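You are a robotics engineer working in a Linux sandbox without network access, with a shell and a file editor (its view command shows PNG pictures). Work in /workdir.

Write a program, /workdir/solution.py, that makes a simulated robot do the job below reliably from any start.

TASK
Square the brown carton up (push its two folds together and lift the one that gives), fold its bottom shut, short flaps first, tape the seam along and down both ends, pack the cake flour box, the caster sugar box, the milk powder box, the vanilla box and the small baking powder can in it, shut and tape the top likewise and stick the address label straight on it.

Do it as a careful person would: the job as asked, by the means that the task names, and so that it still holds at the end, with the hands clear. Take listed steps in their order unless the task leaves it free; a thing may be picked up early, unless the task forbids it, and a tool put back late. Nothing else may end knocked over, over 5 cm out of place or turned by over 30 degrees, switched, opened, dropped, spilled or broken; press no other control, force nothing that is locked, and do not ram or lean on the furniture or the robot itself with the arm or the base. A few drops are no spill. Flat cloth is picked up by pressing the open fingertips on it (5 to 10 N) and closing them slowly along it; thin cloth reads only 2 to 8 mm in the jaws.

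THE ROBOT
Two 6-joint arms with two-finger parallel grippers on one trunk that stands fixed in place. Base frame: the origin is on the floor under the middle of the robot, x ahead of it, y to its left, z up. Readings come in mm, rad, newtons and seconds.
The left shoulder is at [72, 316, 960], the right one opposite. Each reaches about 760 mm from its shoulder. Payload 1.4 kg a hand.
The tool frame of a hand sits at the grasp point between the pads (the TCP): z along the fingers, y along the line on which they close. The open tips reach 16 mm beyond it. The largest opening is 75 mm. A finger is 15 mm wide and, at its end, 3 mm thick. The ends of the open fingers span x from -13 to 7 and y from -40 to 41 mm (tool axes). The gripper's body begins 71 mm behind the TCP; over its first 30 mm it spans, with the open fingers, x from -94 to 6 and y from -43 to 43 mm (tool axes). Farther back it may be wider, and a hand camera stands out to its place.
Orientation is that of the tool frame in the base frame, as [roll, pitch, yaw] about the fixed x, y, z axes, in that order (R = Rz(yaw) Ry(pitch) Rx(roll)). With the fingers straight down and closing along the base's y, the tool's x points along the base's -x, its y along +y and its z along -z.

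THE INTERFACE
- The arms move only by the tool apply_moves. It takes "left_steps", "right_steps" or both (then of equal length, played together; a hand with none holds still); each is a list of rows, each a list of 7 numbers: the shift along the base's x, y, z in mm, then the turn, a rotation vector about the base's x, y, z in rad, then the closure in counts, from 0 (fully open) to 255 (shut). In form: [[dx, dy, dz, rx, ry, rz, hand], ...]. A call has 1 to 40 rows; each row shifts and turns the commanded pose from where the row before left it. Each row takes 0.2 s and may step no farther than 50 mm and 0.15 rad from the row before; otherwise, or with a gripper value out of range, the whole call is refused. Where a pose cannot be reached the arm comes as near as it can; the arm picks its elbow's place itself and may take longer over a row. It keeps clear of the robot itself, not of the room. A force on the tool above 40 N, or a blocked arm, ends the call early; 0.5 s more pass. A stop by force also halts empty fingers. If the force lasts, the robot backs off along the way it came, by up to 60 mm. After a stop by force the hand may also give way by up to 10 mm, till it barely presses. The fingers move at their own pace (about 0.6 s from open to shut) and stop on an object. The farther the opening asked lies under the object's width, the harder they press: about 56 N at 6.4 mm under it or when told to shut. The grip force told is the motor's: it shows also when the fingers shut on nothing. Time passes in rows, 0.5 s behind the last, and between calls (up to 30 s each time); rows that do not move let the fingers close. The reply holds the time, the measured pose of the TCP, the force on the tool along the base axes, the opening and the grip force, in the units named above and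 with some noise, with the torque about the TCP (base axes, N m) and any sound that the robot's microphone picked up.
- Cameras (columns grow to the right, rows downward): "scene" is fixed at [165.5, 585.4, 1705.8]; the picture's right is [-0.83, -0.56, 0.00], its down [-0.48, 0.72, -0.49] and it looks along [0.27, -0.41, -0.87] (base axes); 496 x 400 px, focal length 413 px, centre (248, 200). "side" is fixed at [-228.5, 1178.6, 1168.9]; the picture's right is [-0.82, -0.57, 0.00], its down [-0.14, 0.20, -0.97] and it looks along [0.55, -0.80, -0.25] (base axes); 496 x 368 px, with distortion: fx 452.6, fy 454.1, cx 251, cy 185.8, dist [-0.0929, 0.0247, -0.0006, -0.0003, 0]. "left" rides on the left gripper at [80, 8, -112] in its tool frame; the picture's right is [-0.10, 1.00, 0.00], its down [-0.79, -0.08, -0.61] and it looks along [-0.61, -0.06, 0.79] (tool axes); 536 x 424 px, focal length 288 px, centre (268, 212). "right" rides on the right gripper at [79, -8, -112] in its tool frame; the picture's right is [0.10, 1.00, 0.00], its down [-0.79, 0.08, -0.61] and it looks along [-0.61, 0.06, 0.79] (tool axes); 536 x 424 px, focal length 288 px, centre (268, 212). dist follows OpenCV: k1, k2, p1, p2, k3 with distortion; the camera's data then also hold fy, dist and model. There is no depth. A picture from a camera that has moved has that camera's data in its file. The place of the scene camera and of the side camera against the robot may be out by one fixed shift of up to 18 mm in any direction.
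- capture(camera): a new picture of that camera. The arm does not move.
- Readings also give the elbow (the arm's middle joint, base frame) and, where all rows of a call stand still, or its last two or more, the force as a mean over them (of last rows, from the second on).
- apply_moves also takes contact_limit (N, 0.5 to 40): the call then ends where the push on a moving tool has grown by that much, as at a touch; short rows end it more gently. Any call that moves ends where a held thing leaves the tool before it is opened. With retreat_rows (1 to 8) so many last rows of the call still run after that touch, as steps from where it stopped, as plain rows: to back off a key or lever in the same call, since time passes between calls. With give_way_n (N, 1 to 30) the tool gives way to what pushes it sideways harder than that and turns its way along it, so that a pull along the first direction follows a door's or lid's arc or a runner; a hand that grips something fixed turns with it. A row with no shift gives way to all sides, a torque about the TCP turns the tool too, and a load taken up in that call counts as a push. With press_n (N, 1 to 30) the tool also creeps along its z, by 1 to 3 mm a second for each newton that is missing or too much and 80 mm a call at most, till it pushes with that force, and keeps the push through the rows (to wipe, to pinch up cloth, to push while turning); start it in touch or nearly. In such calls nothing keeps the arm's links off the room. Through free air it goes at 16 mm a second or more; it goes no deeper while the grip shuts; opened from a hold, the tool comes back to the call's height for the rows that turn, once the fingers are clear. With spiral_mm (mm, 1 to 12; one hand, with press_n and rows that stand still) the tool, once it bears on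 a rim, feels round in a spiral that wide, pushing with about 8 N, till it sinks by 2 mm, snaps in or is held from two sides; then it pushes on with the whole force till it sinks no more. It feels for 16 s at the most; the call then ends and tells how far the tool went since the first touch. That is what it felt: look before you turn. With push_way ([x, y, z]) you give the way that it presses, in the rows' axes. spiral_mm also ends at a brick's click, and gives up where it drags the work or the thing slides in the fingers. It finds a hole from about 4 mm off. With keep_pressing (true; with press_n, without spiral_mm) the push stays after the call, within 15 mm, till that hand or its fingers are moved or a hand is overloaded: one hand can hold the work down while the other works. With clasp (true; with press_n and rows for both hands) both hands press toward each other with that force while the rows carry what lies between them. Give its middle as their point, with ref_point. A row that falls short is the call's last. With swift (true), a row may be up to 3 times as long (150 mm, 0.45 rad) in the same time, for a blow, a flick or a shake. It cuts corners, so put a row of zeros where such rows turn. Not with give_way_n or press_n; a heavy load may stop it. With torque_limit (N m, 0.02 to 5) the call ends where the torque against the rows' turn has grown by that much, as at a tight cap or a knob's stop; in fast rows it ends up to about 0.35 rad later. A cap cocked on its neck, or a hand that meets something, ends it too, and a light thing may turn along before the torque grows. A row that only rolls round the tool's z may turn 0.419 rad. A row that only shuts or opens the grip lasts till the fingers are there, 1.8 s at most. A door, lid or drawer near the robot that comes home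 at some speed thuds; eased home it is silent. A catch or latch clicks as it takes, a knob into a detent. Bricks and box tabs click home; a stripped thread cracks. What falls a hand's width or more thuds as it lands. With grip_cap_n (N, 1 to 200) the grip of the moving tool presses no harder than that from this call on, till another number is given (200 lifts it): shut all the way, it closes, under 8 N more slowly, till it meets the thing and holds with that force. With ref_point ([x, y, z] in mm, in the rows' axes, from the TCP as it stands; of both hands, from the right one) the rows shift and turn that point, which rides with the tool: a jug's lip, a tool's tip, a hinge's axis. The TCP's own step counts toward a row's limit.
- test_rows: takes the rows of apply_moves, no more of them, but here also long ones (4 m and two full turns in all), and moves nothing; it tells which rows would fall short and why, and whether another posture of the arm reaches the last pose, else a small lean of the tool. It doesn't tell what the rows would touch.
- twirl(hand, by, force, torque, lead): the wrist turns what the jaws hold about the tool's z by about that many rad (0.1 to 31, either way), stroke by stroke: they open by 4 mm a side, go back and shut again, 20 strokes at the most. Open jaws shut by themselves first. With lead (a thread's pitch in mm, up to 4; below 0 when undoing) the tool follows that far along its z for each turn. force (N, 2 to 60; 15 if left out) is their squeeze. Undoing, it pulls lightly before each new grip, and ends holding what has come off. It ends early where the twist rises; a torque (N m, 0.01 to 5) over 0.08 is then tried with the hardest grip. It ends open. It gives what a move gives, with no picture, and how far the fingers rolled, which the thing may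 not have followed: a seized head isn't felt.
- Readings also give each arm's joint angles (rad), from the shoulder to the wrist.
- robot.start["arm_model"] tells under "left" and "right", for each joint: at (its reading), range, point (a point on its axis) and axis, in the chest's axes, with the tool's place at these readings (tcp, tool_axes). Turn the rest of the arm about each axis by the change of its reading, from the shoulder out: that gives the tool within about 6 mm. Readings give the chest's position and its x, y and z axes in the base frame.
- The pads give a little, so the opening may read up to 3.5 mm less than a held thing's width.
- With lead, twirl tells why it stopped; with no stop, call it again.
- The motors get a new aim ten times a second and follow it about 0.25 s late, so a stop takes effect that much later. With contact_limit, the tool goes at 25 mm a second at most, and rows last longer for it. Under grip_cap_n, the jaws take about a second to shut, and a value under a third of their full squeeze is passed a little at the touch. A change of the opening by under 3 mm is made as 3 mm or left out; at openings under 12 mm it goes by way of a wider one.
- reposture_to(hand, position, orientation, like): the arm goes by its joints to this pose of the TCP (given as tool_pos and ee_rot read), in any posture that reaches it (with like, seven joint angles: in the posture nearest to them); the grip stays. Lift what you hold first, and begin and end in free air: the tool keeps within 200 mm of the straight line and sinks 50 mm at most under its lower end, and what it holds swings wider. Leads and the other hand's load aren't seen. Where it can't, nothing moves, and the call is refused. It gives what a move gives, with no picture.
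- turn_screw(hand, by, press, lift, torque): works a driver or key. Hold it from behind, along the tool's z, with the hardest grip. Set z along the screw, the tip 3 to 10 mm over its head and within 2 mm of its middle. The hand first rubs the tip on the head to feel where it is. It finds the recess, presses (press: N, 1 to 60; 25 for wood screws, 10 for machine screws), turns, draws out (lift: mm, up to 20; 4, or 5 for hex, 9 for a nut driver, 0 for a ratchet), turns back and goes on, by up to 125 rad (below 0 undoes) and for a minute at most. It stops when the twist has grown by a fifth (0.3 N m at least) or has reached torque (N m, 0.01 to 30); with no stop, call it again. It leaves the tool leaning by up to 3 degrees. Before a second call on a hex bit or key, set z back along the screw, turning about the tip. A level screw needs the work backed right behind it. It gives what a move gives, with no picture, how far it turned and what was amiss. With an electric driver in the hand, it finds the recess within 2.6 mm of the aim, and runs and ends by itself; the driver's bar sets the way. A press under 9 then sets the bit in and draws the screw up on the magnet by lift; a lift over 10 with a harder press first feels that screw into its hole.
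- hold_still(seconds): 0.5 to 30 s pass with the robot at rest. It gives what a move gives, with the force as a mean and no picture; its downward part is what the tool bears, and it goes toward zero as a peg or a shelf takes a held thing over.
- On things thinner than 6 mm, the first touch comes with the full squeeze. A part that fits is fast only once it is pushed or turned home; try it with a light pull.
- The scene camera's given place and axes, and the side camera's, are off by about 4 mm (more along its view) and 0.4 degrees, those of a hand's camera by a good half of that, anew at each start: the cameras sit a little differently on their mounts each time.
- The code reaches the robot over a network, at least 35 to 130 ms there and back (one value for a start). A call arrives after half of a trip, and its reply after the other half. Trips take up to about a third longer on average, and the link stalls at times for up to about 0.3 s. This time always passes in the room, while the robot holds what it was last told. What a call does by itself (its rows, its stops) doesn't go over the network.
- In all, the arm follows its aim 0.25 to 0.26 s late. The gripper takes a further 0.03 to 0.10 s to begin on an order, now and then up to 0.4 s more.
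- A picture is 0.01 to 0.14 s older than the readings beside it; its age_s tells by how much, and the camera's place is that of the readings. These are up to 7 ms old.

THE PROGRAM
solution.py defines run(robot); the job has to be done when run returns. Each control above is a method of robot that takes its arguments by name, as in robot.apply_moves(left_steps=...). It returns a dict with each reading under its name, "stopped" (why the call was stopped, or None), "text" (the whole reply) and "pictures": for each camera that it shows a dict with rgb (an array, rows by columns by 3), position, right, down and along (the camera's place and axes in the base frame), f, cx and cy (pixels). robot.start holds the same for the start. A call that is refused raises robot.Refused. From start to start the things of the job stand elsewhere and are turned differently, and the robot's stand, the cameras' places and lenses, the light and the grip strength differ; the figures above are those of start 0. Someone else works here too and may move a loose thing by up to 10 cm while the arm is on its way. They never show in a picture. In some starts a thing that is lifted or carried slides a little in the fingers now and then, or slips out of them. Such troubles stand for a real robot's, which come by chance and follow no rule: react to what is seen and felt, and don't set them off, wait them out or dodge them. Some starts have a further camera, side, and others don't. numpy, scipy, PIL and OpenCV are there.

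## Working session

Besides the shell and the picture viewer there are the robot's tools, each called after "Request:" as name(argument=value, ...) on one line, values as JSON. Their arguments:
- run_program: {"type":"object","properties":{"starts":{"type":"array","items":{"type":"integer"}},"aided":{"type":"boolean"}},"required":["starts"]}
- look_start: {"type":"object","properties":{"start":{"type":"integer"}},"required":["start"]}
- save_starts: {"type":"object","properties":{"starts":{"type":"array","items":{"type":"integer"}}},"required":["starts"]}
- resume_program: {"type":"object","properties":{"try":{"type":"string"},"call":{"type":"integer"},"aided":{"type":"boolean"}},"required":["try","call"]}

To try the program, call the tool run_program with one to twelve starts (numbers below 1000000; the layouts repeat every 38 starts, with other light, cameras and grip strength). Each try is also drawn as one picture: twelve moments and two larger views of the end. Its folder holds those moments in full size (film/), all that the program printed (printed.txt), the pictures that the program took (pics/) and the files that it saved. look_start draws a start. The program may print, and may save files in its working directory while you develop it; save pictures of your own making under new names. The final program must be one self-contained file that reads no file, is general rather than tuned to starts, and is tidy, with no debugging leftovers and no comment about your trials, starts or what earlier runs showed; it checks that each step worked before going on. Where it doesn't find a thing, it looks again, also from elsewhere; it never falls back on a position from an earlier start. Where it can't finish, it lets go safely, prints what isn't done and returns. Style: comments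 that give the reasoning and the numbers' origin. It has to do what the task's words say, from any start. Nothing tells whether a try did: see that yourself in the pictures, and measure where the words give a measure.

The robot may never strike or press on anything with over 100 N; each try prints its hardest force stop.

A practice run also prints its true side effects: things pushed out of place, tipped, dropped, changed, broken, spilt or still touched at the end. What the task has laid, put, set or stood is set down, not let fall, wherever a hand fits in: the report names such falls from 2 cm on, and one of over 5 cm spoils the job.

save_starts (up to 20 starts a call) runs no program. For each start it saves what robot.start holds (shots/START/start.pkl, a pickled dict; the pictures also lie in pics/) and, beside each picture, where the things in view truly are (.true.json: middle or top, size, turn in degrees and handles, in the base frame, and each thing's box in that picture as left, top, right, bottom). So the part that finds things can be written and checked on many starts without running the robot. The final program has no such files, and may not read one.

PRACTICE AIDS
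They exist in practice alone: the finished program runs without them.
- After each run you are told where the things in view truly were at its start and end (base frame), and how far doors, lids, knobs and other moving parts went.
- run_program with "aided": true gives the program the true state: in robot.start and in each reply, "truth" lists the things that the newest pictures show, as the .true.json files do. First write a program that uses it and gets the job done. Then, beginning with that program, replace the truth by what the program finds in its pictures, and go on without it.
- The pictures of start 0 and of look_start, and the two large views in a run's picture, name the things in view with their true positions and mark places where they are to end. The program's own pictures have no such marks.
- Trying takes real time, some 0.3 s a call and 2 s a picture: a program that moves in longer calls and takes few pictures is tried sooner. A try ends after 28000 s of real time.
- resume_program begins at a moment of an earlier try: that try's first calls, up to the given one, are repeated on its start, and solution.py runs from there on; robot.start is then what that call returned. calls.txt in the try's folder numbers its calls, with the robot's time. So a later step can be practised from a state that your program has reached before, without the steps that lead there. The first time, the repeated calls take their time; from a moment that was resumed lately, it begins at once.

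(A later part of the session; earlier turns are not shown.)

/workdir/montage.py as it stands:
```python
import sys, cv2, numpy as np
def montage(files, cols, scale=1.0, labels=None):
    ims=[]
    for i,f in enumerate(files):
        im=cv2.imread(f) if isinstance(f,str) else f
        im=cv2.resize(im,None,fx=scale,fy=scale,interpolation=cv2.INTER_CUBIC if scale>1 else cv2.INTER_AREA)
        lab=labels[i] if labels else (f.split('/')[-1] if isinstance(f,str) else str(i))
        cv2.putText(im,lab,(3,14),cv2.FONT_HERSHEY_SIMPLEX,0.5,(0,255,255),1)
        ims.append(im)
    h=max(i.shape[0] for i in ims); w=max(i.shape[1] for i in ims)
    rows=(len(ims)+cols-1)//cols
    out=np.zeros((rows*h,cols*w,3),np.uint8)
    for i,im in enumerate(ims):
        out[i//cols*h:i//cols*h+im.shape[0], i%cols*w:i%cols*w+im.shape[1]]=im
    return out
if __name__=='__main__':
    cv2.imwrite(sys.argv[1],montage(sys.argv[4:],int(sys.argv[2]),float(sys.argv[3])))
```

View /workdir/runs/097_start270/film.png

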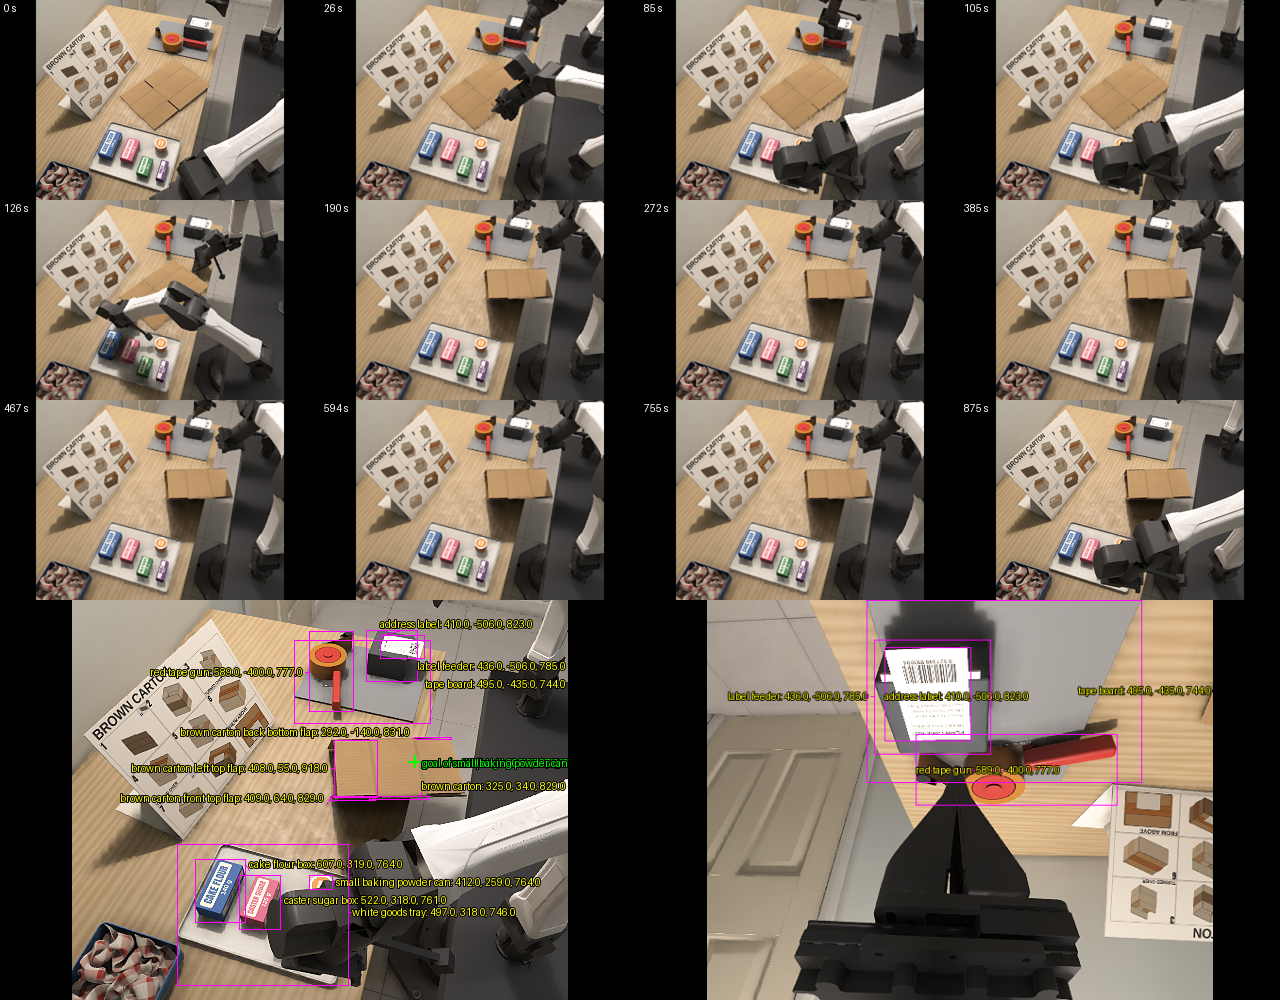

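```bash
cd /workdir && cat src/h_erect.py && cat runs/097_start270/calls.txt | head -90; ls runs/097_start270/pics | head -100
```

```text
# ----------------------------------------------------------------------------------------------
# From the flat carton to one that stands square with its bottom up.
# ----------------------------------------------------------------------------------------------
# A fold opens only if it is pushed at its hinge, between the two layers. With the hands leant in by
# 35 degrees, the upper corner of the fingertips is there when the lower one is on the table: at the
# left fold with shut jaws, at the right one, which hovers 5 mm, with the jaws 7 mm open.
FOLD_JAWS = {LEFT: 0, RIGHT: 7}
FOLD_TIP = {hand: TOE - s * (3 + FOLD_JAWS[hand] / 2) * Y for hand, s in SIDE.items()}
CREEP = 10    # seconds in which a crease that is held gives all that it will; it then keeps 0.6 of its angle


def fold_push(carton, hand, p, tilt):
    return with_point(p, rot(carton.away, -SIDE[hand] * 35) @ pointing(tilt, azimuth(carton.away)), FOLD_TIP[hand])


def lying(carton, skew):
    """The carton risen to this skew, with its near wall still where it lies on the table."""
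    risen = carton.but(skew=skew)
    return risen.at(risen.p + carton.wall(NEAR)[0] - risen.wall(NEAR)[0], risen.R)


def fold(carton, hand, offset):
    """A point on the left or right fold, so far from its middle away from the robot."""
    return carton.wall(NEAR if hand == LEFT else FAR)[0] + SIDE[hand] * LONG / 2 * carton.along + offset * carton.away


def roof_press(carton, skew, tilt, height):
    """The left fingertip on the wall that is uppermost, 70 mm from the right fold."""
    p = fold(lying(carton, skew), RIGHT, 0) + 70 * carton.along + (CARD + height) * Z
    return with_point(p, leaning(LEFT, carton.along, 18, tilt), TOE + 3 * Y)


def straining(hand, pose, force):
    """The pose that is commanded for the hand to push its fold with this force: the robot keeps that, too, off its body."""
    q = joints_for(hand, *pose)[0]
    return pose_at(hand, q + torques(hand, q, force, FOLD_TIP[hand]) / STIFFNESS)


def opening(carton, offset, *tilts):
    """Over the folds, at them, pushing them, and with the right one raised."""
    def stage(skew, gap=0.0, height=0.0):
        spots = (fold(lying(carton, skew), hand, offset) + s * gap * carton.along + height * Z for hand, s in SIDE.items())
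        return {hand: fold_push(carton, hand, spot, tilt) for hand, spot, tilt in zip(SIDE, spots, tilts)}

    stages = [stage(carton.skew, 6), stage(carton.skew, 35, 48), stage(45), stage(100)]
    return stages + [{hand: straining(hand, pose, -SIDE[hand] * 12 * carton.along) for hand, pose in stages[0].items()}]


SQUARE = Work(opening, (-25, -10, -38), (33, 21, 44), (33, 21, 44), touches=("table",))
OVERFOLD = Work(lambda carton, tilt: [{LEFT: roof_press(carton, skew, tilt, height)} for skew, height in ((95, 40), (138, 0))],
                (12, 22, 32))


def open_folds(job):
    """Push the folds together, and lead the right one up along its arc."""
    carton, (offset, *tilts) = job.carton, job.choose(SQUARE)
    along, flat = carton.along, carton.skew < 8

    def pose(hand, p):
        return fold_push(carton, hand, p, tilts[hand == RIGHT])

    def tip(hand):
        return job.arm[hand].point(FOLD_TIP[hand])

    def span():
        return np.linalg.norm(tip(LEFT) - tip(RIGHT))

    def go(left, *rights, force=0.0, speed=60):
        for hand, arm in job.arm.items():
            arm.push, arm.touch = -SIDE[hand] * force * unit(left - rights[-1]), FOLD_TIP[hand]
        job.lead_both(*({LEFT: pose(LEFT, left), RIGHT: pose(RIGHT, p)} for p in rights), speed=speed, wait=1)

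    left, right = fold(carton, LEFT, offset) + 5 * along, fold(carton, RIGHT, offset) - 7 * along - 1.3 * Z
    # The fingertips' corners are blunt: in touch with both folds they read 6 mm less than the folds lie apart.
    chord = np.linalg.norm(fold(carton, LEFT, 0) - fold(carton, RIGHT, 0)) - 6
    for hand, arm in job.arm.items():
        arm.grip = jaws(FOLD_JAWS[hand])
    job.approach({LEFT: pose(LEFT, left + 60 * Z), RIGHT: pose(RIGHT, right + 60 * Z)})
    go(left + 18 * Z, right + 18 * Z)
    job.settle(*SIDE, tries=2)
    # Touching the table tells its height better than pictures do. The left hand stays on it as a stop.
    go(left - 4 * Z, right - 4 * Z * flat, speed=40)
    # The right one creeps up to its fold in short steps, and hops where its rubber jams on the table.
    floor, jammed = tip(RIGHT)[2], False
    for _ in range(14):
        here, missing = tip(RIGHT), span() - chord
        ground, high = vec(*here[:2], floor), here[2] > floor + 2.2
        if high:
            way = [ground - 3 * Z + min(missing - 1, 0) * along]
        elif missing > 2.5:
            way = [ground + 5 * Z - along] * jammed + [ground + 2 * jammed * Z + min(missing + 4, 9) * along]
        else:
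            break
        job.lead(RIGHT, *(pose(RIGHT, p) for p in way), speed=30, wait=1)
        jammed = bool(not high and (tip(RIGHT) - here) @ along < 2)
    left, right = tip(LEFT), vec(*tip(RIGHT)[:2], floor)
    for force, sink in ((4, 3), (9, 2)) if flat else ():
        go(left - 3 * Z, right - sink * Z, force=force)
        require(abs(span() - chord) < 8, "the fingers are not on the folds")
    left, right, closed = tip(LEFT), tip(RIGHT), span()
    hinge = right - WIDE * (Z * sind(carton.skew) - along * cosd(carton.skew))
    skew = carton.skew
    # The creases resist with 0.45 N m. Nearly flat, that takes 20 N, for want of leverage; then less and less.
    for goal, force in ((4, 15), (9, 20), (16, 17), (24, 12), (45, 6), (70, 3), (100, 3)):
        if goal > skew:
            angles = np.linspace(skew, goal, 2 + int((goal - skew) / 12))[1:]
            go(left - 2 * Z, *(hinge + WIDE * (Z * sind(angle) - along * cosd(angle)) for angle in angles), force=force)
            skew = goal
            if flat and goal <= 24:
                require(span() > closed - 20, "a finger slipped off its fold")
                require(goal < 24 or span() < closed - 4, "the fold did not give")
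    carton = lying(carton, 100)
    job.note(CARTON, carton.at(carton.p + along * ((tip(RIGHT) - fold(carton, RIGHT, 0)) @ along), carton.R))


def square_up(job):
    """Open the carton, and bend it on to its stop at 135 degrees, from where it springs back to square."""
    for _ in range(3):
        if job.carton.skew < 8 and not job.suits(OPENING_UP, job.carton):
            drag_flat(job, OPENING_UP)
    (tilt,) = job.choose(OVERFOLD)
    open_folds(job)
    carton, left, right = job.carton, job.arm[LEFT], job.arm[RIGHT]
    left.push = 0 * Z
    job.shift(LEFT, 35 * carton.along + 48 * Z)
    job.travel({LEFT: roof_press(carton, 100, tilt, 30)}, wait=1)
    job.settle(LEFT, tries=1)
    left.touch = TOE
    job.lead(LEFT, roof_press(carton, 100, tilt, 0), (*roof_press(carton, 100, tilt, -4), -2.5 * Z), speed=50, wait=1)
    right.push = 0 * Z
    job.lead(RIGHT, shifted(right.aim, -25 * carton.along), shifted(right.aim, 40 * Z - 70 * carton.along))
    job.lead(LEFT, *(roof_press(carton, skew, tilt, -5.5) for skew in np.linspace(105, 138, 6)), speed=60, wait=1)
    job.pause(CREEP + 2)
    job.lead(LEFT, *((*roof_press(carton, skew, tilt, height), 0 * Z) for skew, height in
                     ((130, -4), (122, -3), (115, -3), (108, -2), (101, -1), (95, 0), (95, 40))), speed=70)
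    require(is_square(find_lying(job, 92)), "the carton sprang back out of square")


def is_square(carton):
    return abs(carton.skew - 90) < 9


def find_lying(job, skew):
    return job.locate(CARTON, *(lying(job.carton, guess) for guess in (skew, 2, 20, 40, 60, 78, 92, 108)))


# Carrying the carton by a long flap, as (pitch, share of the way, gap to the table). An edge that dragged
# along the seam would shear the carton, so that part of the way, and the turn, come last.
LANDING = (1, 26), (1, 3), (1, -1)
RAISING = [(0, 0, 0), (11, 0, 0), (22, 0, 0), (38, 0, 3), (55, 0.35, 14), (72, 0.75, 24), *((90, *stage) for stage in LANDING)]
HOISTING = [(0, 0, 0), (0, 0, 10), (0, 0, 26), *((0, *stage) for stage in LANDING)]
SAG = 4    # degrees by which the carton's weight bends the flap that it hangs from


def pinching(states, wall, lean, aside, bends):
    """Stages that lead the carton through (state, flap's bend) pairs, with the way onto its flap before and off it after."""
    def stage(k, off=False):
        # Off the flap, the fingertips clear its edge by 10 to 20 mm. Leant more, the hand needs less reach upward.
        (state, bent), above = states[k], off and states[k][0].stands
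        return {LEFT: flap_pinch(state, wall, state.flaps[UP, wall] + bent, 52 if above else lean, aside + 25 * above,
                                 59 + 45 * off + 11 * above, bends[k]), CARTON: state}

    return [stage(0, True), *map(stage, range(len(states))), stage(-1, True)]


def carrying(carton, goal, wall, lean, aside, bend=0.0):
    """Stages that stand the carton at the goal. If it lies, it is taken by its roof's flap.

    The hand cannot lie level so near the robot: it begins steeper by bend degrees, and the flap bends that much.
    """
    turn, way = azimuth(goal.along) - azimuth(carton.along), goal.p - carton.p
    across, plan, states = way @ carton.away * carton.away, HOISTING if carton.stands else RAISING, []
    for pitch, share, gap in plan:
        R = rot(Z, share ** 3 * turn) @ rot(carton.along, pitch) @ carton.R
        states.append((carton.at(carton.p + share * across + share ** 3 * (way - across), R).resting(gap), -SAG * (gap > 0)))
    return pinching(states, wall, lean, aside, [max(bend - pitch, 0) for pitch, _, _ in plan])


def shearing(carton, wall, lean, aside):
    """Stages that square the standing carton: bent in, the flap presses the opposite edge down while its own wall is moved."""
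    square = carton.but(skew=92.0)
    square = square.at(square.p + carton.wall(OPPOSITE[wall])[0] - square.wall(OPPOSITE[wall])[0], square.R)
    return pinching([(carton, 0), (carton, 10), (square, 10), (square, 0)], wall, lean, aside, [0] * 4)


STANDING_PINCHES = list(product((NEAR, FAR), (34, 20), (-20, 20)))
LYING_PINCHES = [(FAR, lean, aside, bend) for bend in (22, 32, 40) for aside in (-20, -55, 20) for lean in (34, 22, 44)]
PICK_UP = Work(lambda carton, pinch: pinching([(lying(carton, 90), 0)], *pinch[:3], pinch[3:])[:2], LYING_PINCHES)
OPENING_UP = [SQUARE, OVERFOLD, PICK_UP]
SHEAR = Work(lambda carton, pinch: shearing(carton, *pinch), STANDING_PINCHES)


def handle(job, work, state):
    """Pinch a long flap, take the carton through the stages of this work, and let go."""
    stages, arm, lies = work.stages(state, *job.choose(work, state)), job.arm[LEFT], not job.carton.stands
    before, first, *way, landing, last, after = (stage[LEFT] for stage in stages)
    arm.grip, arm.touch = jaws(44), 0 * Z
    job.approach({LEFT: before})
    job.lead(LEFT, first, speed=70, wait=1)
    arm.grip = SHUT
    if lies:
        job.lead(LEFT, *(shifted(first, height * Z) for height in (0, 4, 10, 16)), way.pop(0), way.pop(0), speed=80, wait=1)
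    else:
        job.grip({LEFT: SHUT}, wait=5)
    require(1 < arm.width < 6, "the fingers missed the flap")
    job.note(CARTON, stages[-1][CARTON].resting())
    job.lead(LEFT, *way, speed=100, wait=2)
    job.lead(LEFT, landing, last, speed=30, wait=2)
    job.catch_up([LEFT], Z)
    job.grip({LEFT: jaws(40)}, wait=3)
    job.lead(LEFT, after, wait=1)
    job.locate(CARTON)


def carry(job, works, later):
    """Stand the carton, whether it lies or stands, where these works can be done, and if it can be the later ones too."""
    carton = job.carton
    pinches = [pinch for pinch in (STANDING_PINCHES if carton.stands else LYING_PINCHES)
               if job.ease(carrying(carton, carton, *pinch)[:2]) > 0]
    require(pinches, "the fingers cannot get at a long flap")
    way = Work(lambda goal, pinch: carrying(carton, goal, *pinch), pinches)
    upright = Carton(carton.p, np.column_stack([carton.along, -carton.away, Z])).resting()
    handle(job, way, job.standing_place([*works, way], later, upright))


def flat_press(carton, hand, tilt, out, offset, height):
    """A fingertip on the flat carton, so far out along the seam and offset away from the robot."""
    p = carton.p * [1, 1, 0] + SIDE[hand] * out * carton.along + offset * carton.away + (TABLE + 8 + height) * Z
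    return touching(p, Z, leaning(hand, carton.along, min(out / 4.4, 25), tilt))


def dragging(goal):
    return Work(lambda carton, out, offset, tilt: [{hand: flat_press(state, hand, tilt, out, offset, height) for hand in SIDE}
                                                   for state in (carton, goal) for height in (0, 40)],
                (140, 110, 88), (-15, 25), (20, 32, 44), touches=("table",))


def drag_flat(job, works):
    """Drag the flat carton by two fingertips to where these works can be done."""
    carton = job.carton
    rim = np.array([(x, y, 0, 0.0) for x, y in product(np.linspace(-185, 185, 13), np.linspace(-125, 125, 9))
                    if abs(x) > 180 or abs(y) > 120])

    def gap(state):
        axes = np.column_stack([state.along, -state.away, Z])
        return job.room.clearance(carried(rim, vec(*state.p[:2], TABLE + 4), axes), but=(CARTON, "table"))

    places, heading = [], azimuth(carton.along)
    for dx, dy, turn in product(range(-75, 76, 15), range(-60, 61, 12), range(-28, 29, 7)):
        state = carton.put(carton.p[0] + dx, carton.p[1] + dy, heading + turn)
        if gap(state) > 4 and gap(carton.put(*(state.p + carton.p)[:2] / 2, heading + turn / 2)) > min(4, gap(carton)) - 2:
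            places.append((state, (np.hypot(dx, dy) + 2 * abs(turn)) / 1500 + np.exp((job.table_edge + 100 - state.p[0]) / 8)))
    goal = job.best_place(works, places)
    require(goal, "there is no place on the table where the carton can be opened")
    if distance(goal.pose, carton.pose) < 1:
        return
    out, offset, tilt = job.choose(dragging(goal))

    def stage(state, height, force):
        # The card slides on the table at 0.3 of the load; the rubber tips hold on it at more.
        drag = 0.3 * force * (state is goal) * (goal.p - carton.p) / (np.linalg.norm(goal.p - carton.p) + 10)
        return {hand: (*flat_press(state, hand, tilt, out, offset, height), drag - force * Z) for hand in SIDE}

    for arm in job.arm.values():
        arm.grip, arm.touch = SHUT, TIP
    job.approach({hand: flat_press(carton, hand, tilt, out, offset, 40) for hand in SIDE})
    job.lead_both(stage(carton, 0, 0), stage(carton, -3, 3), speed=40, wait=1)
    job.lead_both(stage(goal, -3, 3), speed=40, wait=2)
    job.catch_up(SIDE, X + Y)
    job.relax()
    job.lead_both({hand: shifted(arm.aim, 40 * Z) for hand, arm in job.arm.items()}, speed=80)
    job.note(CARTON, goal)
    find_lying(job, carton.skew)
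1 2.2 s apply_moves
2 2.3 s capture
3 2.5 s capture
4 4.7 s apply_moves
5 4.8 s capture
6 4.9 s capture
7 8.4 s apply_moves
8 8.5 s capture
9 8.7 s capture
10 12.1 s apply_moves
11 12.2 s capture
12 12.3 s capture
13 15.8 s apply_moves
14 15.9 s capture
15 16.1 s capture
16 19.5 s apply_moves
17 19.6 s capture
18 19.7 s capture
19 25.8 s apply_moves
20 25.9 s capture
21 26.1 s capture
22 30.9 s apply_moves
23 31.1 s capture
24 31.3 s capture
25 34.7 s apply_moves
26 34.8 s capture
27 35.0 s capture
28 70.2 s apply_moves
29 71.0 s apply_moves
30 71.1 s capture
31 77.5 s apply_moves
32 78.3 s apply_moves
33 78.4 s capture
34 85.0 s apply_moves
35 86.0 s apply_moves
36 86.1 s capture
37 87.4 s apply_moves
38 88.4 s apply_moves
39 89.4 s apply_moves
40 90.8 s apply_moves
41 92.7 s apply_moves
42 98.5 s apply_moves
43 100.3 s apply_moves
44 101.8 s apply_moves
45 105.5 s apply_moves
46 107.3 s apply_moves
47 107.4 s capture
48 112.9 s apply_moves
49 114.0 s apply_moves
50 115.0 s apply_moves
51 115.1 s capture
52 115.2 s capture
53 117.2 s apply_moves
54 118.6 s apply_moves
55 119.8 s apply_moves
56 120.8 s apply_moves
57 122.1 s apply_moves
58 123.1 s apply_moves
59 124.7 s apply_moves
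60 126.4 s apply_moves
61 128.0 s apply_moves
62 129.0 s apply_moves
63 130.0 s apply_moves
64 131.1 s apply_moves
65 132.1 s apply_moves
66 133.3 s apply_moves
67 134.6 s apply_moves
68 136.6 s apply_moves
69 137.6 s apply_moves
70 139.7 s apply_moves
71 144.0 s apply_moves
72 145.6 s apply_moves
73 145.7 s capture
74 145.9 s capture
75 160.7 s apply_moves
76 161.6 s apply_moves
77 161.7 s capture
78 161.8 s capture
79 190.0 s apply_moves
80 190.8 s apply_moves
81 190.9 s capture
82 191.1 s capture
83 222.3 s apply_moves
84 224.8 s apply_moves
85 225.6 s apply_moves
86 225.7 s capture
87 225.8 s capture
88 242.3 s apply_moves
89 243.1 s apply_moves
90 243.2 s capture
000_left.json
000_left.png
000_right.json
000_right.png
000_scene.json
000_scene.png
000_side.json
000_side.png
002_left.json
002_left.png
003_right.json
003_right.png
005_left.json
005_left.png
006_right.json
006_right.png
009_left.json
009_left.png
010_right.json
010_right.png
012_left.json
012_left.png
013_right.json
013_right.png
016_left.json
016_left.png
017_right.json
017_right.png
019_left.json
019_left.png
020_right.json
020_right.png
023_left.json
023_left.png
024_right.json
024_right.png
027_left.json
027_left.png
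028_right.json
028_right.png
030_left.json
030_left.png
031_right.json
031_right.png
035_left.json
035_left.png
039_right.json
039_right.png
043_right.json
043_right.png
057_right.json
057_right.png
062_left.json
062_left.png
063_right.json
063_right.png
088_left.json
088_left.png
089_right.json
089_right.png
093_left.json
093_left.png
094_right.json
094_right.png
098_left.json
098_left.png
099_right.json
099_right.png
104_left.json
104_left.png
105_right.json
105_right.png
109_left.json
109_left.png
110_right.json
110_right.png
114_left.json
114_left.png
115_right.json
115_right.png
120_left.json
120_left.png
121_right.json
121_right.png
125_left.json
125_left.png
126_right.json
126_right.png
130_left.json
130_left.png
131_right.json
131_right.png
136_left.json
136_left.png
137_right.json
137_right.png
141_left.json
141_left.png
142_right.json
142_right.png
```

```bash
cd /workdir && ls runs/097_start270 runs/097_start270/film; cat dev.py; cat t210.py; cat rp.sh; cat pics.py
```

```text
runs/097_start270:
calls.txt
film
film.png
pics
printed.txt
solution.py

runs/097_start270/film:
00_0s.png
01_26s.png
02_85s.png
03_105s.png
04_126s.png
05_190s.png
06_272s.png
07_385s.png
08_467s.png
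09_594s.png
10_755s.png
11_875s.png
# development harness: runs sol.STEPS with logging against the truth, checkpoints, saved views
import sys,pickle,os,glob,time,traceback
import numpy as np
np.set_printoptions(precision=1,suppress=True,linewidth=170)
import sol
from scipy.optimize import least_squares
cv2=sol.cv2; cv2.setNumThreads(1)
from sol import *
KNOWN=('clock','left_','right_','chest','left joints allow','right joints allow','stops so far')
OPT=dict(override=False,verbose=False,scene=False)
class Link:
    def __init__(s,robot,n=0): s.r=robot; s.start=robot.start; s.Refused=robot.Refused; s.n=n; s.truth={}; s.last={}; s.clock=robot.start.get('clock',0)
    def __getattr__(s,name):
        f=getattr(s.r,name)
        def call(**kw):
            try: r=f(**kw)
            except Exception as e: print('   ! refused',s.n,where(),str(e)[:200]); raise
            s.n+=1; s.clock=r.get('clock',s.clock)
            if name=='capture': s.last={t['name']:t for t in r.get('truth') or []}; s.truth.update(s.last)
            else:
                s.truth={}
                x=[l for l in r['text'].split('\n') if not l.startswith(KNOWN)]
                if x: print('   !',s.n,where(),' | '.join(x)[:200],file=MOVES if all(l.startswith('heard: rip') or l=='heard: snap' for l in x) else sys.stdout)
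            return r
        return call
SKIP={'call','send','play','follow','lead','lead_both','shift','grip','travel','settle','pictures','locate','locate_with','bring','approach','look','confirm','where','_follow','_locate','_look','_confirm','<lambda>','<listcomp>','<dictcomp>','_require','require','_choose','choose','go','_send'}
def where():
    f=sys._getframe(1)
    while f.f_back and f.f_code.co_name in SKIP: f=f.f_back
    return '%s:%d'%(f.f_code.co_name,f.f_lineno-f.f_code.co_firstlineno)
FR=[np.zeros(3),np.eye(3)]
def to_arm(p): return FR[1]@vec(*p)+FR[0]
TNAME={CAN:'small baking powder can',TAPE_GUN:'red tape gun',**{n:n for n in (FLOUR,SUGAR,MILK,VANILLA,ADDRESS)}}
def fit_frame(job,T):
    P=[(vec(*T[t]['centre']),job.things[n].p,n) for n,t in TNAME.items() if t in T and n in job.things]
    if 'brown carton' in T: w=job.carton.wall(NEAR); P.append((vec(*T['brown carton']['centre']),w[0]+1.75*w[1],CARTON))
    r=lambda x:np.ravel([(rot(Z,x[2]+1e-9)@a-b)[:2]+x[:2] for a,b,_ in P])
    x=least_squares(r,np.zeros(3),loss='soft_l1').x; FR[:]=vec(*x[:2],0),rot(Z,x[2]+1e-9)
    print('frame',x,' '.join('%s(%.0f,%.0f)'%(p[2].split()[-2 if 'box' in p[2] else -1],*e) for p,e in zip(P,r(x).reshape(-1,2))))
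def variants(c): return [c,c.ends_swapped(),c.faces_swapped(),c.faces_swapped().ends_swapped()]
WN={'front':NEAR,'back':FAR,'left':LEFT,'right':RIGHT}
def true_carton(T,guess):
    obs=[((UP if n.split()[3]=='bottom' else DOWN,WN[n.split()[2]]),to_arm(t['pivot']),FR[1]@vec(*t['axis']),t['now']) for n,t in T.items() if n.endswith('flap')]
    if len(obs)<2: return None
    w=[T['brown carton '+n]['now'] if n!='back wall' else 180-T['brown carton '+n]['now'] for n in ('left wall','right wall','back wall') if 'brown carton '+n in T]
    best=None
    for k,g in enumerate(variants(guess)):
        c=g.but(skew=w[0] if w else g.skew,flaps={**g.flaps,**{o[0]:o[3] for o in obs}})
        def res(x):
            d=c.changed(x); o=[]
            for (e,wl),p,a,_ in obs:
                cr,way,n=d.flap(wl,0,e); o+=[cr+1.75*n-p,60*(cross(n,way)-a)]
            return np.r_[np.ravel(o),x[3:]*.005]
        s=least_squares(res,np.zeros(6)); cost=np.linalg.norm(s.x[3:])/57+np.abs(s.fun).max()/20
        if best is None or cost<best[0]:
            t=variants(c.changed(s.x))[k]; mark=variants(g.but(flaps={**dict.fromkeys(FLAPS,0),**{o[0]:1 for o in obs}}))[k]
            t.seen=[key for key in FLAPS if mark.flaps[key]]; t.has_skew=bool(w); t.res=np.abs(s.fun).max(); best=cost,t
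    return best[1]
def true_thing(name,T,guess):
    if name==CARTON: return true_carton(T,guess)
    t=T.get(TNAME.get(name))
    if t:
        per=90 if name in(TAPE_GUN,ADDRESS) else 180; d=(t['yaw']+azimuth(FR[1][:,0])-azimuth(guess.R[:,0])+per/2)%per-per/2
        o=guess.at(to_arm(t['centre']),rot(Z,d+1e-9)@guess.R); o.tilt=t.get('tilt'); return o
def brief(c):
    if not isinstance(c,Carton): return '(%.0f,%.0f,%.0f) az%.0f'%(*c.p,azimuth(c.R[:,0]))
    return '(%.0f,%.0f,%.0f) az%.0f sk%.0f '%(*c.p,azimuth(c.along),c.skew)+','.join('%.0f'%c.flaps[UP,w] for w in WALLS)
def differ(c,t):
    e=(c.p-t.p); r=np.degrees(rotvec(c.R@t.R.T))
    if not isinstance(c,Carton): return 'd(%.0f,%.0f,%.0f) yaw%.1f tilt%s'%(*e,r[2],t.tilt),np.abs(e[:2]).max()>9 or abs(r[2])>6
    f=[c.flaps[UP,w]-t.flaps[UP,w] if (UP,w) in t.seen else None for w in WALLS]
    low=[t.flaps[k] for k in t.seen if k[0]==DOWN and abs(t.flaps[k]-c.flaps[k])>5]
    return ('d(%.0f,%.0f,%.0f) r(%.0f,%.0f,%.1f) '%(*e,*r)+('sk%.0f '%(c.skew-t.skew) if t.has_skew else '')+','.join('?' if v is None else '%.0f'%v for v in f)+(' low%s'%low if low else ''),
            np.abs(e).max()>9 or abs(r[2])>4 or abs(c.skew-t.skew)>6 or max(abs(v or 0) for v in f)>9)
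def bare(v):
    v=copy(v); v.__dict__={k:x for k,x in v.__dict__.items() if k not in('gradients','edge_maps')}; v.colour_maps={}; return v
VIEWS=[]
look0=Robot.look
def _look(s,hand):
    v=look0(s,hand); v.truth=s.link.last; v.n=s.link.n; v.tool=s.arm[hand].pose(); v.width=s.arm[hand].width; v.hold=s.hold; VIEWS.append(v)
    if sys._getframe(1).f_code.co_name in('measure_hold','pack','lay_label','take_label','test'): pickle.dump(dict(views=[bare(v)],things=dict(s.things),frame=list(FR),where=where(),packed=list(s.packed)),open('shot_%04d.pkl'%s.link.n,'wb'))
    return v
Robot.look=_look
def record(kind,job,**k):
    things={n:t for n,t in job.things.items()}
    pickle.dump(dict(views=[bare(v) for v in VIEWS],things=things,frame=list(FR),where=where(),**k),open('%s_%04d.pkl'%(kind,job.link.n),'wb'))
merit0=sol.merit; MER=[]
def _merit(*a): m=merit0(*a); MER.append(m); return m
sol.merit=_merit
locate0=Job.locate
def _locate(s,name,*g,**k):
    VIEWS.clear(); MER.clear(); guess=g[0] if g else s.things[name]; t0=time.process_time()
    try: c=locate0(s,name,*g,**k); err=None
    except Trouble as e: c,err=guess,e
    t1=time.process_time()-t0
    if OPT['scene']: s.link.capture(camera='scene')
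    t=true_thing(name,s.link.truth,c); d,bad=differ(c,t) if t else ('',False)
    print('#%d %s %s %s m%.2f/%dv %.0fs %s%s'%(s.link.n,where(),name.split()[-2 if 'box' in name else -1],brief(c),max(MER or [0]),len(VIEWS),t1,d,' BAD' if bad or err else ''))
    record('loc',s,name=name,guesses=g or (guess,),result=c,true=t)
    if OPT['override'] and t and (bad or err):
        s.note(name,t); return t
    if err: raise err
    return c
Job.locate=_locate
confirm0=Job.confirm
def _confirm(s,name,*hands):
    VIEWS.clear(); MER.clear(); c=s.things[name]; err=None
    try: confirm0(s,name,*hands)
    except Trouble as e: err=e
    t=true_thing(name,s.link.truth,c); d,bad=differ(c,t) if t else ('',False)
    if err or bad or OPT['verbose']: print('   c',s.link.n,where(),np.round(np.array(MER)*100),d,err or '')
    record('con',s,name=name,true=t,merit=list(MER))
    if err and not(OPT['override'] and not bad): raise err
Job.confirm=_confirm
follow0=Robot.follow
def _follow(s,paths,*a,**k):
    try: follow0(s,paths,*a,**k)
    finally:
        o=''
        for h in paths:
            m=s.arm[h]; p,R=m.pose(); o+=' %s%s e%s r%s F%s w%.1f'%(h[0],np.int32(np.round(m.point(m.touch))),np.int32(np.round(m.point(m.touch)-m.aim[0]-m.aim[1]@m.touch)),np.int32(np.round(np.degrees(rotvec(R@m.aim[1].T)))),np.int32(np.round(m.force)),m.width)
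        print(s.link.n,where(),o,file=MOVES)
Robot.follow=_follow
send0=Robot.send; LAG=[]
def _send(s,commands,**k):
    try: send0(s,commands,**k)
    finally:
        for h in commands:
            a=s.arm[h]; LAG.append(dict(n=s.link.n,where=where(),hand=h,rows=np.float32([joints_for(h,*c[:2])[0] for c in commands[h]]),q=a.q,way=a.way.copy(),bias=a.bias.copy(),load=a.load,push=a.push,touch=a.touch,force=a.force,aim=a.reading_for(a.aim),stopped=s.reading.get('stopped')))
Robot.send=_send
tape0=sol.tape_on
def _tape(views,points,across,normal):
    r=tape0(views,points,across,normal); print('   tape',''.join('#' if x else '.' for x in r),end='\n' if normal[2]<.5 or sys._getframe(1).f_code.co_name=='find_rolled' else '')
    pickle.dump(dict(views=[bare(v) for v in views],args=(points,across,normal)),open('tape_%04d_%d.pkl'%(views[-1].n,normal[2]>.5),'wb')); return r
sol.tape_on=_tape
hold0=sol.measure_hold
def _hold(job):
    MER.clear(); hold0(job); p,R=job.hold; g=hold_of(GUN,gun_grasp(GUN)); d=p+R@ROLLER-g[0]-g[1]@ROLLER
    print('   hold',job.link.n,'m%.2f'%max(MER),d,file=MOVES if np.abs(d).max()<8 and max(MER)>.3 else sys.stdout)
sol.measure_hold=_hold
label0=sol.measure_label
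def _label(job):
    VIEWS.clear(); MER.clear()
    try: r=label0(job); print('   label',job.link.n,'m%.2f/%dv'%(max(MER),len(VIEWS)),r[0]-job.hold[0],np.degrees(rotvec(r[1]@job.hold[1].T))); return r
    finally: record('lab',job)
sol.measure_label=_label
inside0=sol.look_inside
def _inside(job,name):
    VIEWS.clear(); MER.clear(); inside0(job,name); r=name in job.packed; t=job.link.last.get(TNAME[name]); c=job.carton
    print('   inside',job.link.n,name.split()[-2],r,'m%.2f/%dv'%(max(MER),len(VIEWS)),t and ((to_arm(t['centre'])-slot(c,name).p)@np.column_stack([c.along,c.away,Z]),t.get('tilt')))
    record('ins',job,name=name,packed=list(job.packed)); return r
sol.look_inside=_inside
choose0=Job.choose
def _choose(s,work,thing=None):
    e,c=s.best_choice(work,thing or s.carton)
    if e<3: print('   low',where(),c,round(e))
    return choose0(s,work,thing)
Job.choose=_choose
def save_ck(job,k):
    job.grip({h:a.grip for h,a in job.arm.items()},wait=1)
    d={a:b for a,b in job.__dict__.items() if a not in('link','reading')}
    pickle.dump((job.link.n,d,list(FR)),open('ck_%d.pkl'%k,'wb')); print('== ck%d call %d t%.0f'%(k,job.link.n,job.link.clock))
def begin(robot,frm=None,**opt):
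    global MOVES
    OPT.update(opt); sys.stdout=open('log.txt','w',buffering=1); MOVES=open('moves.txt','w',buffering=1)
    if frm is None: return Job(Link(robot)),0
    run_,k=frm; n,d,fr=pickle.load(open(glob.glob(f'/workdir/runs/{run_}*')[0]+f'/ck_{k}.pkl','rb')); FR[:]=fr
    L=Link(robot,n); L.start=pickle.load(open('/workdir/shots/0/start.pkl','rb')); job=Job(L); job.__dict__.update(d); job.reading=robot.start
    for h,a in job.arm.items():
        old=a.read_pose[0]; a.read(robot.start); assert np.linalg.norm(old-a.read_pose[0])<8,'RESUME MISMATCH'
    return job,k
def main(robot,frm=None,upto=99,steps=None,**opt):
    job,k0=begin(robot,frm,**opt)
    for k,(name,step) in enumerate(STEPS):
        if k<k0 or k>=upto or (steps and k not in steps): continue
        t=time.process_time(); VIEWS.clear(); MER.clear()
        try: step(job)
        except Exception as e:
            print('FAILED',name,repr(e),[f'{f.name}:{f.lineno}' for f in traceback.extract_tb(sys.exc_info()[2])][1:]); job.link.capture(camera='scene'); break
        finally:
            pickle.dump(LAG,open('lag.pkl','wb'))
            if k==0:
                T={t['name']:t for t in robot.start.get('truth',[])}
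                for v in VIEWS: T.update(v.truth)
                if T and CARTON in job.things: fit_frame(job,T)
                record('survey',job); print('edge',job.table_edge,'views',len(VIEWS),'carton',CARTON in job.things and brief(job.carton))
        print('-- %s cpu %.0fs'%(name,time.process_time()-t),end=' '); save_ck(job,k+1)
    return job
def adopt(robot,run,n):
    """a job for a resumed self-contained run: calibration from its replay, the arms as they now read"""
    job,_=begin(robot); job.link.n=n; job.__dict__.update(pickle.load(open('/workdir/old/cal_%s.pkl'%run,'rb'))); job.doubted={}
    for a in job.arm.values(): a.read(robot.start); a.aim=a.pose(); a.command=a.read_pose; a.grip=jaws(a.width)
    return job
import sys; sys.path.insert(0,'/workdir')
from dev import *
def setup(robot):
    job=adopt(robot,'088_start210',680)
    for n in SLOTS: note_packed(job,n)
    g=job.things[TAPE_GUN]; job.gun_home=g; job.gun_rest=g.at(vec(506,-249,779),rot(Z,-58)); job.note(TAPE_GUN,job.gun_rest)
    a=vec(cosd(108),sind(108),0)
    c=Carton(vec(420,122,792),np.column_stack([a,-cross(a,Z),Z])); c=c.but(taped=(DOWN,),flaps={k:90.*(k[0]==DOWN) for k in FLAPS}).folded(left=86,right=87,near=37,far=18)
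    job.note(CARTON,c)
    for a in job.arm.values(): job.restate(a)
    return job
def tell(job,what=''):
    job.link.capture(camera='scene'); T=job.link.last; a=job.arm[LEFT]; c=job.carton; B=np.column_stack([c.along,c.away,Z]); p,R=a.pose()
    g=lambda n:T.get('brown carton %s top flap'%n,{}).get('now')
    print(what,'near',g('front'),'far',g('back'),'c',T.get('brown carton',{}).get('centre'),'at',(a.point(a.touch)-c.top)@B,'e',(a.point(a.touch)-a.aim[0]-a.aim[1]@a.touch)@B,'r',np.degrees(rotvec(R@a.aim[1].T))@B,'F',a.force@B)
def stepwise(job):
    lead0=job.lead
    def lead(hand,*w,**k):
        for p in w: lead0(hand,p,**{**k,'wait':1}); tell(job)
    job.lead=lead
# replay and wait for the end: rp.sh run [force]
cd /workdir; export OPENBLAS_NUM_THREADS=1; python3 rep.py "$@" 2>&1 | cat
import sys,cv2,numpy as np,glob
from montage import montage
def show(run,names,cols=4,scale=0.6,f='/workdir/v/a.png'):
    ims=[]
    for n in names:
        for p in sorted(glob.glob(f'/workdir/runs/{run}/pics/{n:03d}_*.png')):
            im=np.ascontiguousarray(cv2.imread(p)[:330][::-1,::-1]); cv2.putText(im,p.split('/')[-1][:-4],(5,22),0,0.8,(0,255,255),2); ims.append(im)
    cv2.imwrite(f,montage(ims,cols,scale))
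if __name__=='__main__': show(sys.argv[1],[int(x) for x in sys.argv[2].split(',')],*(eval(a) for a in sys.argv[3:]))
```

```bash
cd /workdir && cat src/g_job.py src/z_run.py
```

```text
# ----------------------------------------------------------------------------------------------
# The job's footing: what is known of the things, where to look from, and where the work is easiest.
# ----------------------------------------------------------------------------------------------
CARTON, TAPE_GUN, ADDRESS, LABEL_FEEDER = "carton", "tape gun", "address label", "label feeder"
PARKED = {hand: (vec(330, 470 * s, 990), pointing(20, 10 * s)) for hand, s in SIDE.items()}
EASY = 10.0      # a margin (see Job.ease) that leaves nothing to wish for
ENOUGH = 3.0     # and one that will do
HEADINGS = range(95, 131, 5)    # of the seam: the right hand's gun needs its right end turned from the robot
# Changes to a viewpoint that is out of reach: swing round the target, height (degrees), distance, roll.
VIEW_CHANGES = sorted(product((0, 15, -15, 35, -35), (0, 10, -10, 20), (0, -50, 60, -110), (0, 30, -30)),
                      key=lambda c: abs(c[0]) + abs(c[1]) + abs(c[2]) / 5 + abs(c[3]) / 3)


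class Work:
    """Key poses of a piece of work, as stages {hand: pose}, for each of its choices; earlier ones are preferred.

    A stage may name the carton as it then stands, for the hands' bodies to clear. touches names what the fingers may touch.
    slack is added to the joints' margin where that is not the point.
    """

    def __init__(self, stages, *choices, touches=(), width=8.0, enough=EASY, slack=0.0):
        self.stages, self.choices = stages, list(product(*choices))
        self.touches, self.width, self.enough, self.slack = touches, width, enough, slack


class Job(Robot):
    def __init__(self, link):
        super().__init__(link)
        self.things = {}
        self.table_edge = None
        self.gun_home = None     # where the tape gun lay when it was first touched
        self.gun_rest = None     # and where it lies between the strips
        self.packed = []
        self.doubted = {}        # the things that a close look did not bear out during this step
        self.hold = None         # the pose of what the right hand holds, in its tool axes

    carton = property(lambda self: self.things[CARTON])

    def note(self, name, thing):
        self.things[name], self.room.things[name] = thing, thing.boxes()

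    def forget(self, name):
        del self.room.things[name]
        return self.things.pop(name)

    def under_hand(self, hand, thing, hold):
        """Where a thing that has just left the hand is to be looked for."""
        p, R = self.arm[hand].pose()
        return thing.at(vec(*(p + R @ hold[0])[:2], thing.p[2]), rot(Z, azimuth(R @ hold[1][:, 0])))

    @staticmethod
    def bearing(hand, target):
        """From this side a hand looks at a target most easily."""
        return azimuth(vec(60, 300 * SIDE[hand], 0) - target) + 14

    def viewpoint(self, hand, target, swing, far, height, others):
        """A free pose that has the target 20 degrees off the fingers, in the middle of the picture's clear part."""
        for more_swing, higher, farther, roll in VIEW_CHANGES:
            way = rot(Z, self.bearing(hand, target) + swing + more_swing) @ vec(cosd(height + higher), 0, sind(height + higher))
            pose = with_point(target + (far + farther) * way, frame(-way, x=-Z) @ rot(Z, roll) @ rot(Y, 20),
                              vec(80, 8 * SIDE[hand], -112))
            if self.arm[hand].room(pose) > 0.08:
                if self.room.clearance(arm_balls(hand, joints_for(hand, *pose)[0], 0), others) > 35:
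                    return pose
        raise Trouble(f"the {hand} camera finds no place to look from")

    def pictures(self, target, hands, swing=0.0, far=400.0, height=45.0):
        goals = {hand: PARKED[hand] for hand in SIDE if self.arm[hand].held is None}
        others = None
        for hand in hands:
            goals[hand] = self.viewpoint(hand, target, swing, far, height, others)
            others = self.arm[hand].balls(joints_for(hand, *goals[hand])[0])
        self.travel(goals)
        # Shut jaws hide the least; they are shut only here, where nothing can get between them.
        self.grip({hand: SHUT for hand in hands}, wait=4 if any(self.arm[hand].width > 3 for hand in hands) else 1)
        return [self.look(hand) for hand in hands]

    def locate(self, name, *guesses, hands=SIDE, sides=1):
        """Find a thing where it is expected; failing that, in any of the guessed states round there, from more sides."""
        guesses = guesses or (self.things[name],)
        self.note(name, guesses[0])
        hands, others, views = [hand for hand in hands if self.arm[hand].held is None], bulk_of(self.things, name), []
        for side, (swing, far) in enumerate(((0, 400), (-35, 480), (35, 480)), 1):
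            views += self.pictures(guesses[0].p + 20 * Z, hands, swing, far)
            if side < sides:
                continue
            fits = [found(guesses[0], views, others, grid(36, 36, 6), range(-12, 13, 3))]
            # A thing that has been moved farther may still seem to fit nearby, by some of its edges.
            if fits[0][1] < SURE or side > 1 or self.doubted:
                fits += [found(guess, views, others, grid(130, 130, 8), range(-48, 49, 4)) for guess in guesses]
            thing, sure = max(fits, key=lambda fit: fit[1])
            if sure >= (SURE if side == 1 else thing.faintest):
                self.note(name, thing)
                return thing
        raise Trouble(f"the {name} is not to be seen")

    def locate_with(self, neighbours, name, *guesses, hands):
        """A thing that is found elsewhere may have been moved with all that stands by it."""
        before = self.things[name]
        if np.linalg.norm(self.locate(name, *guesses, hands=hands).p - before.p) > 15:
            for other in neighbours:
                with suppress(Trouble):
                    self.locate(other, hands=hands)
        return self.things[name]

    def confirm(self, name, *hands):
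        """A last look from close by: someone may have moved the thing while the hands were on their way.

        Such a look shows little, so it is not repeated if one from afar has since found the thing at the same place.
        """
        thing = self.things[name]
        if name not in self.doubted or distance(self.doubted[name].pose, thing.pose) > 12:
            if not stays(thing, [self.look(hand) for hand in hands], bulk_of(self.things, name)):
                self.doubted[name] = thing
                raise Trouble(f"the {name} is not where it was")

    def approach(self, goals, name=CARTON, still=()):
        """Go to the poses from which a step begins; an idle hand keeps out of the way."""
        self.travel({**PARKED, **goals})
        hands = [hand for hand in goals if hand not in still]
        self.settle(*hands, tries=2)
        self.confirm(name, *hands)

    def bring(self, hand, goal):
        """Take what a hand holds to goal(carton). If the carton has been moved meanwhile, the other hand looks for it."""
        try:
            self.approach({hand: goal(self.carton)})
        except Trouble:
            if self.doubted.get(CARTON) is not self.carton:
                raise
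            self.travel({hand: PARKED[hand]})
            self.approach({hand: goal(self.locate(CARTON))})

    def ease(self, stages, touches=(), width=8.0, floor=-np.inf, slack=0.0):
        """The least margin at these stages: in mm to the things, and in hundredths of a radian to the joints' ends."""
        postures = [{hand: joints_for(hand, *stage[hand][:2], self.arm[hand].offset) for hand in SIDE if hand in stage}
                    for stage in stages]
        least = slack + min(100 * room for posture in postures for _, room in posture.values())
        boxes = self.room.boxes((CARTON, *touches))
        for stage, posture in zip(stages, postures):
            if least <= floor:
                break
            arms = [arm_balls(hand, q, width) for hand, (q, _) in posture.items()]
            balls = np.vstack(arms)
            least = min(least, gaps(balls, boxes).min())
            if len(arms) == 2:
                least = min(least, apartness(*arms) - 20)    # the robot itself keeps its arms some 20 mm apart
            if CARTON in stage:
                # The balls enclose the bodies generously, and a flap gives way.
                least = min(least, gaps(balls[balls[:, 3] > 0], stage[CARTON].boxes()).min() + 8)
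        return least

    def best_choice(self, work, thing, floor=-np.inf):
        best = floor, work.choices[0]
        for choice in work.choices:
            ease = self.ease(work.stages(thing, *choice), work.touches, work.width, best[0], work.slack)
            best = max(best, (ease, choice), key=lambda pair: pair[0])
            if ease >= work.enough:
                break
        return best

    def choose(self, work, thing=None):
        ease, choice = self.best_choice(work, thing or self.carton)
        if ease < -ENOUGH:
            raise Trouble("the hands have no room for the next step")
        return choice

    def suits(self, works, carton):
        return all(self.best_choice(work, carton, 0)[0] >= ENOUGH for work in works)

    def best_place(self, works, places):
        """Of (carton, cost) pairs, the carton that leaves these works the widest margins; None if none will do."""
        best, chosen = np.exp(ENOUGH / 4), None
        for carton, cost in sorted(places, key=lambda place: place[1]):
            for work in works:
                if cost < best:
                    cost += np.exp(-min(self.best_choice(work, carton, -4 * np.log(best - cost))[0], 2 * EASY) / 4)
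            if cost < best - 1e-6:
                best, chosen = cost, carton
        return chosen

    def standing_place(self, works, later, carton, headings=HEADINGS):
        """The best place for these works, and if it can be for the later ones too.

        The erect carton is to stand all on the table, with room to turn: its corners lie 138 mm out.
        """
        places = []
        for x, y in product(range(370, 491, 12), range(-100, 181, 20)):
            gap = self.room.clearance(np.array([[x, y, TABLE + 4, 138]]), but=(CARTON, "table"))
            for heading in headings:
                inside = x - LONG / 2 * abs(cosd(heading)) - WIDE / 2 * sind(heading) - self.table_edge
                way = np.linalg.norm(carton.p[:2] - (x, y)) + 2 * abs(heading - azimuth(carton.along))
                places.append((carton.put(x, y, heading), np.exp(-gap / 8) + np.exp(-(inside + 15) / 8) + way / 3000))
        place = self.best_place([*later, *works], places) or self.best_place(works, places)
        require(place, "there is no place on the table where the arms can do the next step")
        return place

    def back_off(self, arm):
        """Let go of any flap, and leave by whichever way is the freest."""
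        if self.room.clearance(arm.balls()) < 25:
            if arm.held is None:
                self.grip({arm.hand: jaws(arm.width + 20 * (arm.grip == SHUT and arm.width > 1))})
            back = -arm.aim[1][:, 2]
            ways = [shifted(arm.aim, far * unit(way)) for far in (70, 40, 15) for way in (back, back + Z, Z)]
            self.lead(arm.hand, max(ways, key=lambda pose: min(self.room.clearance(arm.balls(joints_for(arm.hand, *pose)[0])),
                                                               1000 * arm.room(pose))), speed=60, wait=1)
        if arm.astray:
            self.restate(arm)

    def withdraw(self):
        """Get both hands free. A move that is cut short on the way is no reason to leave out the others."""
        for move in (self.relax, *(lambda arm=arm: self.back_off(arm) for arm in self.arm.values())):
            for _ in range(2):
                with suppress(Trouble):
                    move()
                    break

    def attempt(self, what, step, look_again=None, done=lambda: False, tries=6):
        """Do a step, which raises Trouble unless it sees its result; after trouble, back off, look and try again.

        Unless told otherwise, it is the carton that is looked for.
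        """
        self.doubted = {}
        for count in range(tries + 1):
            try:
                if count:
                    self.withdraw()
                    (look_again or (lambda: self.locate(CARTON, sides=2)))()
                    if done():
                        return None
                if count < tries:
                    return step()
            except Trouble as trouble:
                print(f"While trying to {what}: {trouble}.")
        raise Trouble(f"could not {what}")


def look_round(job):
    """Calibrate the arms, and find all things on the table."""
    calibration = survey(job)
    seen_by = {hand: [view for view in calibration.views if view.hand == hand] for hand in SIDE}
    middle = [view for view in calibration.views if abs(view.p[1]) < 260]
    heights = {}

    def search(name, thing, views, shifts, turns, least=SURE):
        views, others, heights[name] = list(views), bulk_of(job.things, name), thing.p[2]
        for swing in (0, -40, 40, None):
            guess, sure = found(thing, views, others, shifts, turns)
            if sure >= least:
                return job.note(name, guess)
            require(swing is not None, f"the {name} is not to be seen")
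            views += job.pictures(guess.p if swing else thing.p, [LEFT if thing.p[1] > 0 else RIGHT], swing, 480)

    search("leaflet", LEAFLET, middle, grid(160, 180, 8), range(-27, 28, 3))
    search(CARTON, flat_carton(), middle, grid(160, 200, 8), range(-36, 37, 3))
    search("board", BOARD, seen_by[RIGHT], grid(130, 130, 8), range(-24, 25, 3), 0.38)
    for name in (FLOUR, SUGAR, MILK, VANILLA):
        search(name, GOODS[name], seen_by[LEFT], grid(260, 260, 8), range(0, 180, 10))
    calibration.refine(job.things, heights)
    for arm in job.arm.values():
        arm.aim = arm.pose()
    for name, thing in job.things.items():
        job.note(name, thing)
    search(CAN, GOODS[CAN], seen_by[LEFT], grid(260, 260, 4), [0])
    search("tray", TRAY, seen_by[LEFT], grid(170, 170, 8), range(0, 180, 4))
    board = job.things["board"]
    for name, thing in ((TAPE_GUN, GUN), (ADDRESS, LABEL), (LABEL_FEEDER, FEEDER)):
        search(name, thing.at(vec(*board.p[:2], thing.p[2]), board.R), seen_by[RIGHT], grid(130, 130, 6), range(-12, 13, 3))

    # The table reaches at least as far as the things on it do, but for a corner that may overhang.
    nearest = min(box.corners()[:, 0].min() for name in (CARTON, "board", "tray") for box in job.things[name].boxes()) + 20
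    target = vec(nearest - 50, 0, TABLE)
    views = job.pictures(target, [LEFT], -70, 460) + job.pictures(target, [RIGHT], 42, 460)
    # What shows nearer than 170 mm is the robot's own beam.
    places = np.outer(np.linspace(max(nearest - 150, 170), max(nearest + 10, 170), 41) - TABLE_EDGE.p[0], X)
    edge, sure = found(TABLE_EDGE, views, bulk_of(job.things, None), places, (-2, 0, 2))
    job.table_edge = edge.p[0] if sure >= SURE else nearest
# ----------------------------------------------------------------------------------------------
# The job from beginning to end.
# ----------------------------------------------------------------------------------------------
def get_gun_ready(job):
    move_gun(job, "turn the tape gun", lambda: gun_resting_place(job))


def erect_carton(job):
    job.attempt("square the carton up", lambda: square_up(job), lambda: find_lying(job, job.carton.skew),
                lambda: is_square(job.carton), tries=9)


def stand_carton(job):
    lay = job.carton
    job.attempt("stand the carton up", lambda: carry(job, [], shutting(job)),
                lambda: job.locate(CARTON, job.carton, lay), lambda: job.carton.stands)


def shut_bottom(job):
    fold_shut(job, 166)


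def tape_bottom(job):
    tape_seam(job, [CLASP])


def set_upright(job):
    job.attempt("turn the carton over", lambda: turn_over(job), lambda: find_rolled(job), lambda: UP not in job.carton.taped)


def shut_top(job):
    fold_shut(job, 140)


def tape_top(job):
    tape_seam(job, [])


def put_gun_back(job):
    move_gun(job, "put the tape gun back", lambda: job.gun_home)


STEPS = [("finding the things", look_round), ("readying the tape gun", get_gun_ready), ("squaring the carton up", erect_carton),
         ("standing it up", stand_carton), ("folding the bottom shut", shut_bottom), ("taping the bottom", tape_bottom),
         ("turning the carton over", set_upright), ("packing", pack_goods), ("folding the top shut", shut_top),
         ("taping the top", tape_top), ("sticking the label on", stick_label), ("putting the tape gun back", put_gun_back)]


def run(robot):
    job = Job(robot)
    for k, (_, step) in enumerate(STEPS):
        try:
            step(job)
        except Trouble as trouble:
            print(f"Stopped: {trouble}. Not done: {', '.join(name for name, _ in STEPS[k:])}.")
            break
    job.withdraw()
    with suppress(Trouble):
        job.travel(PARKED)
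```

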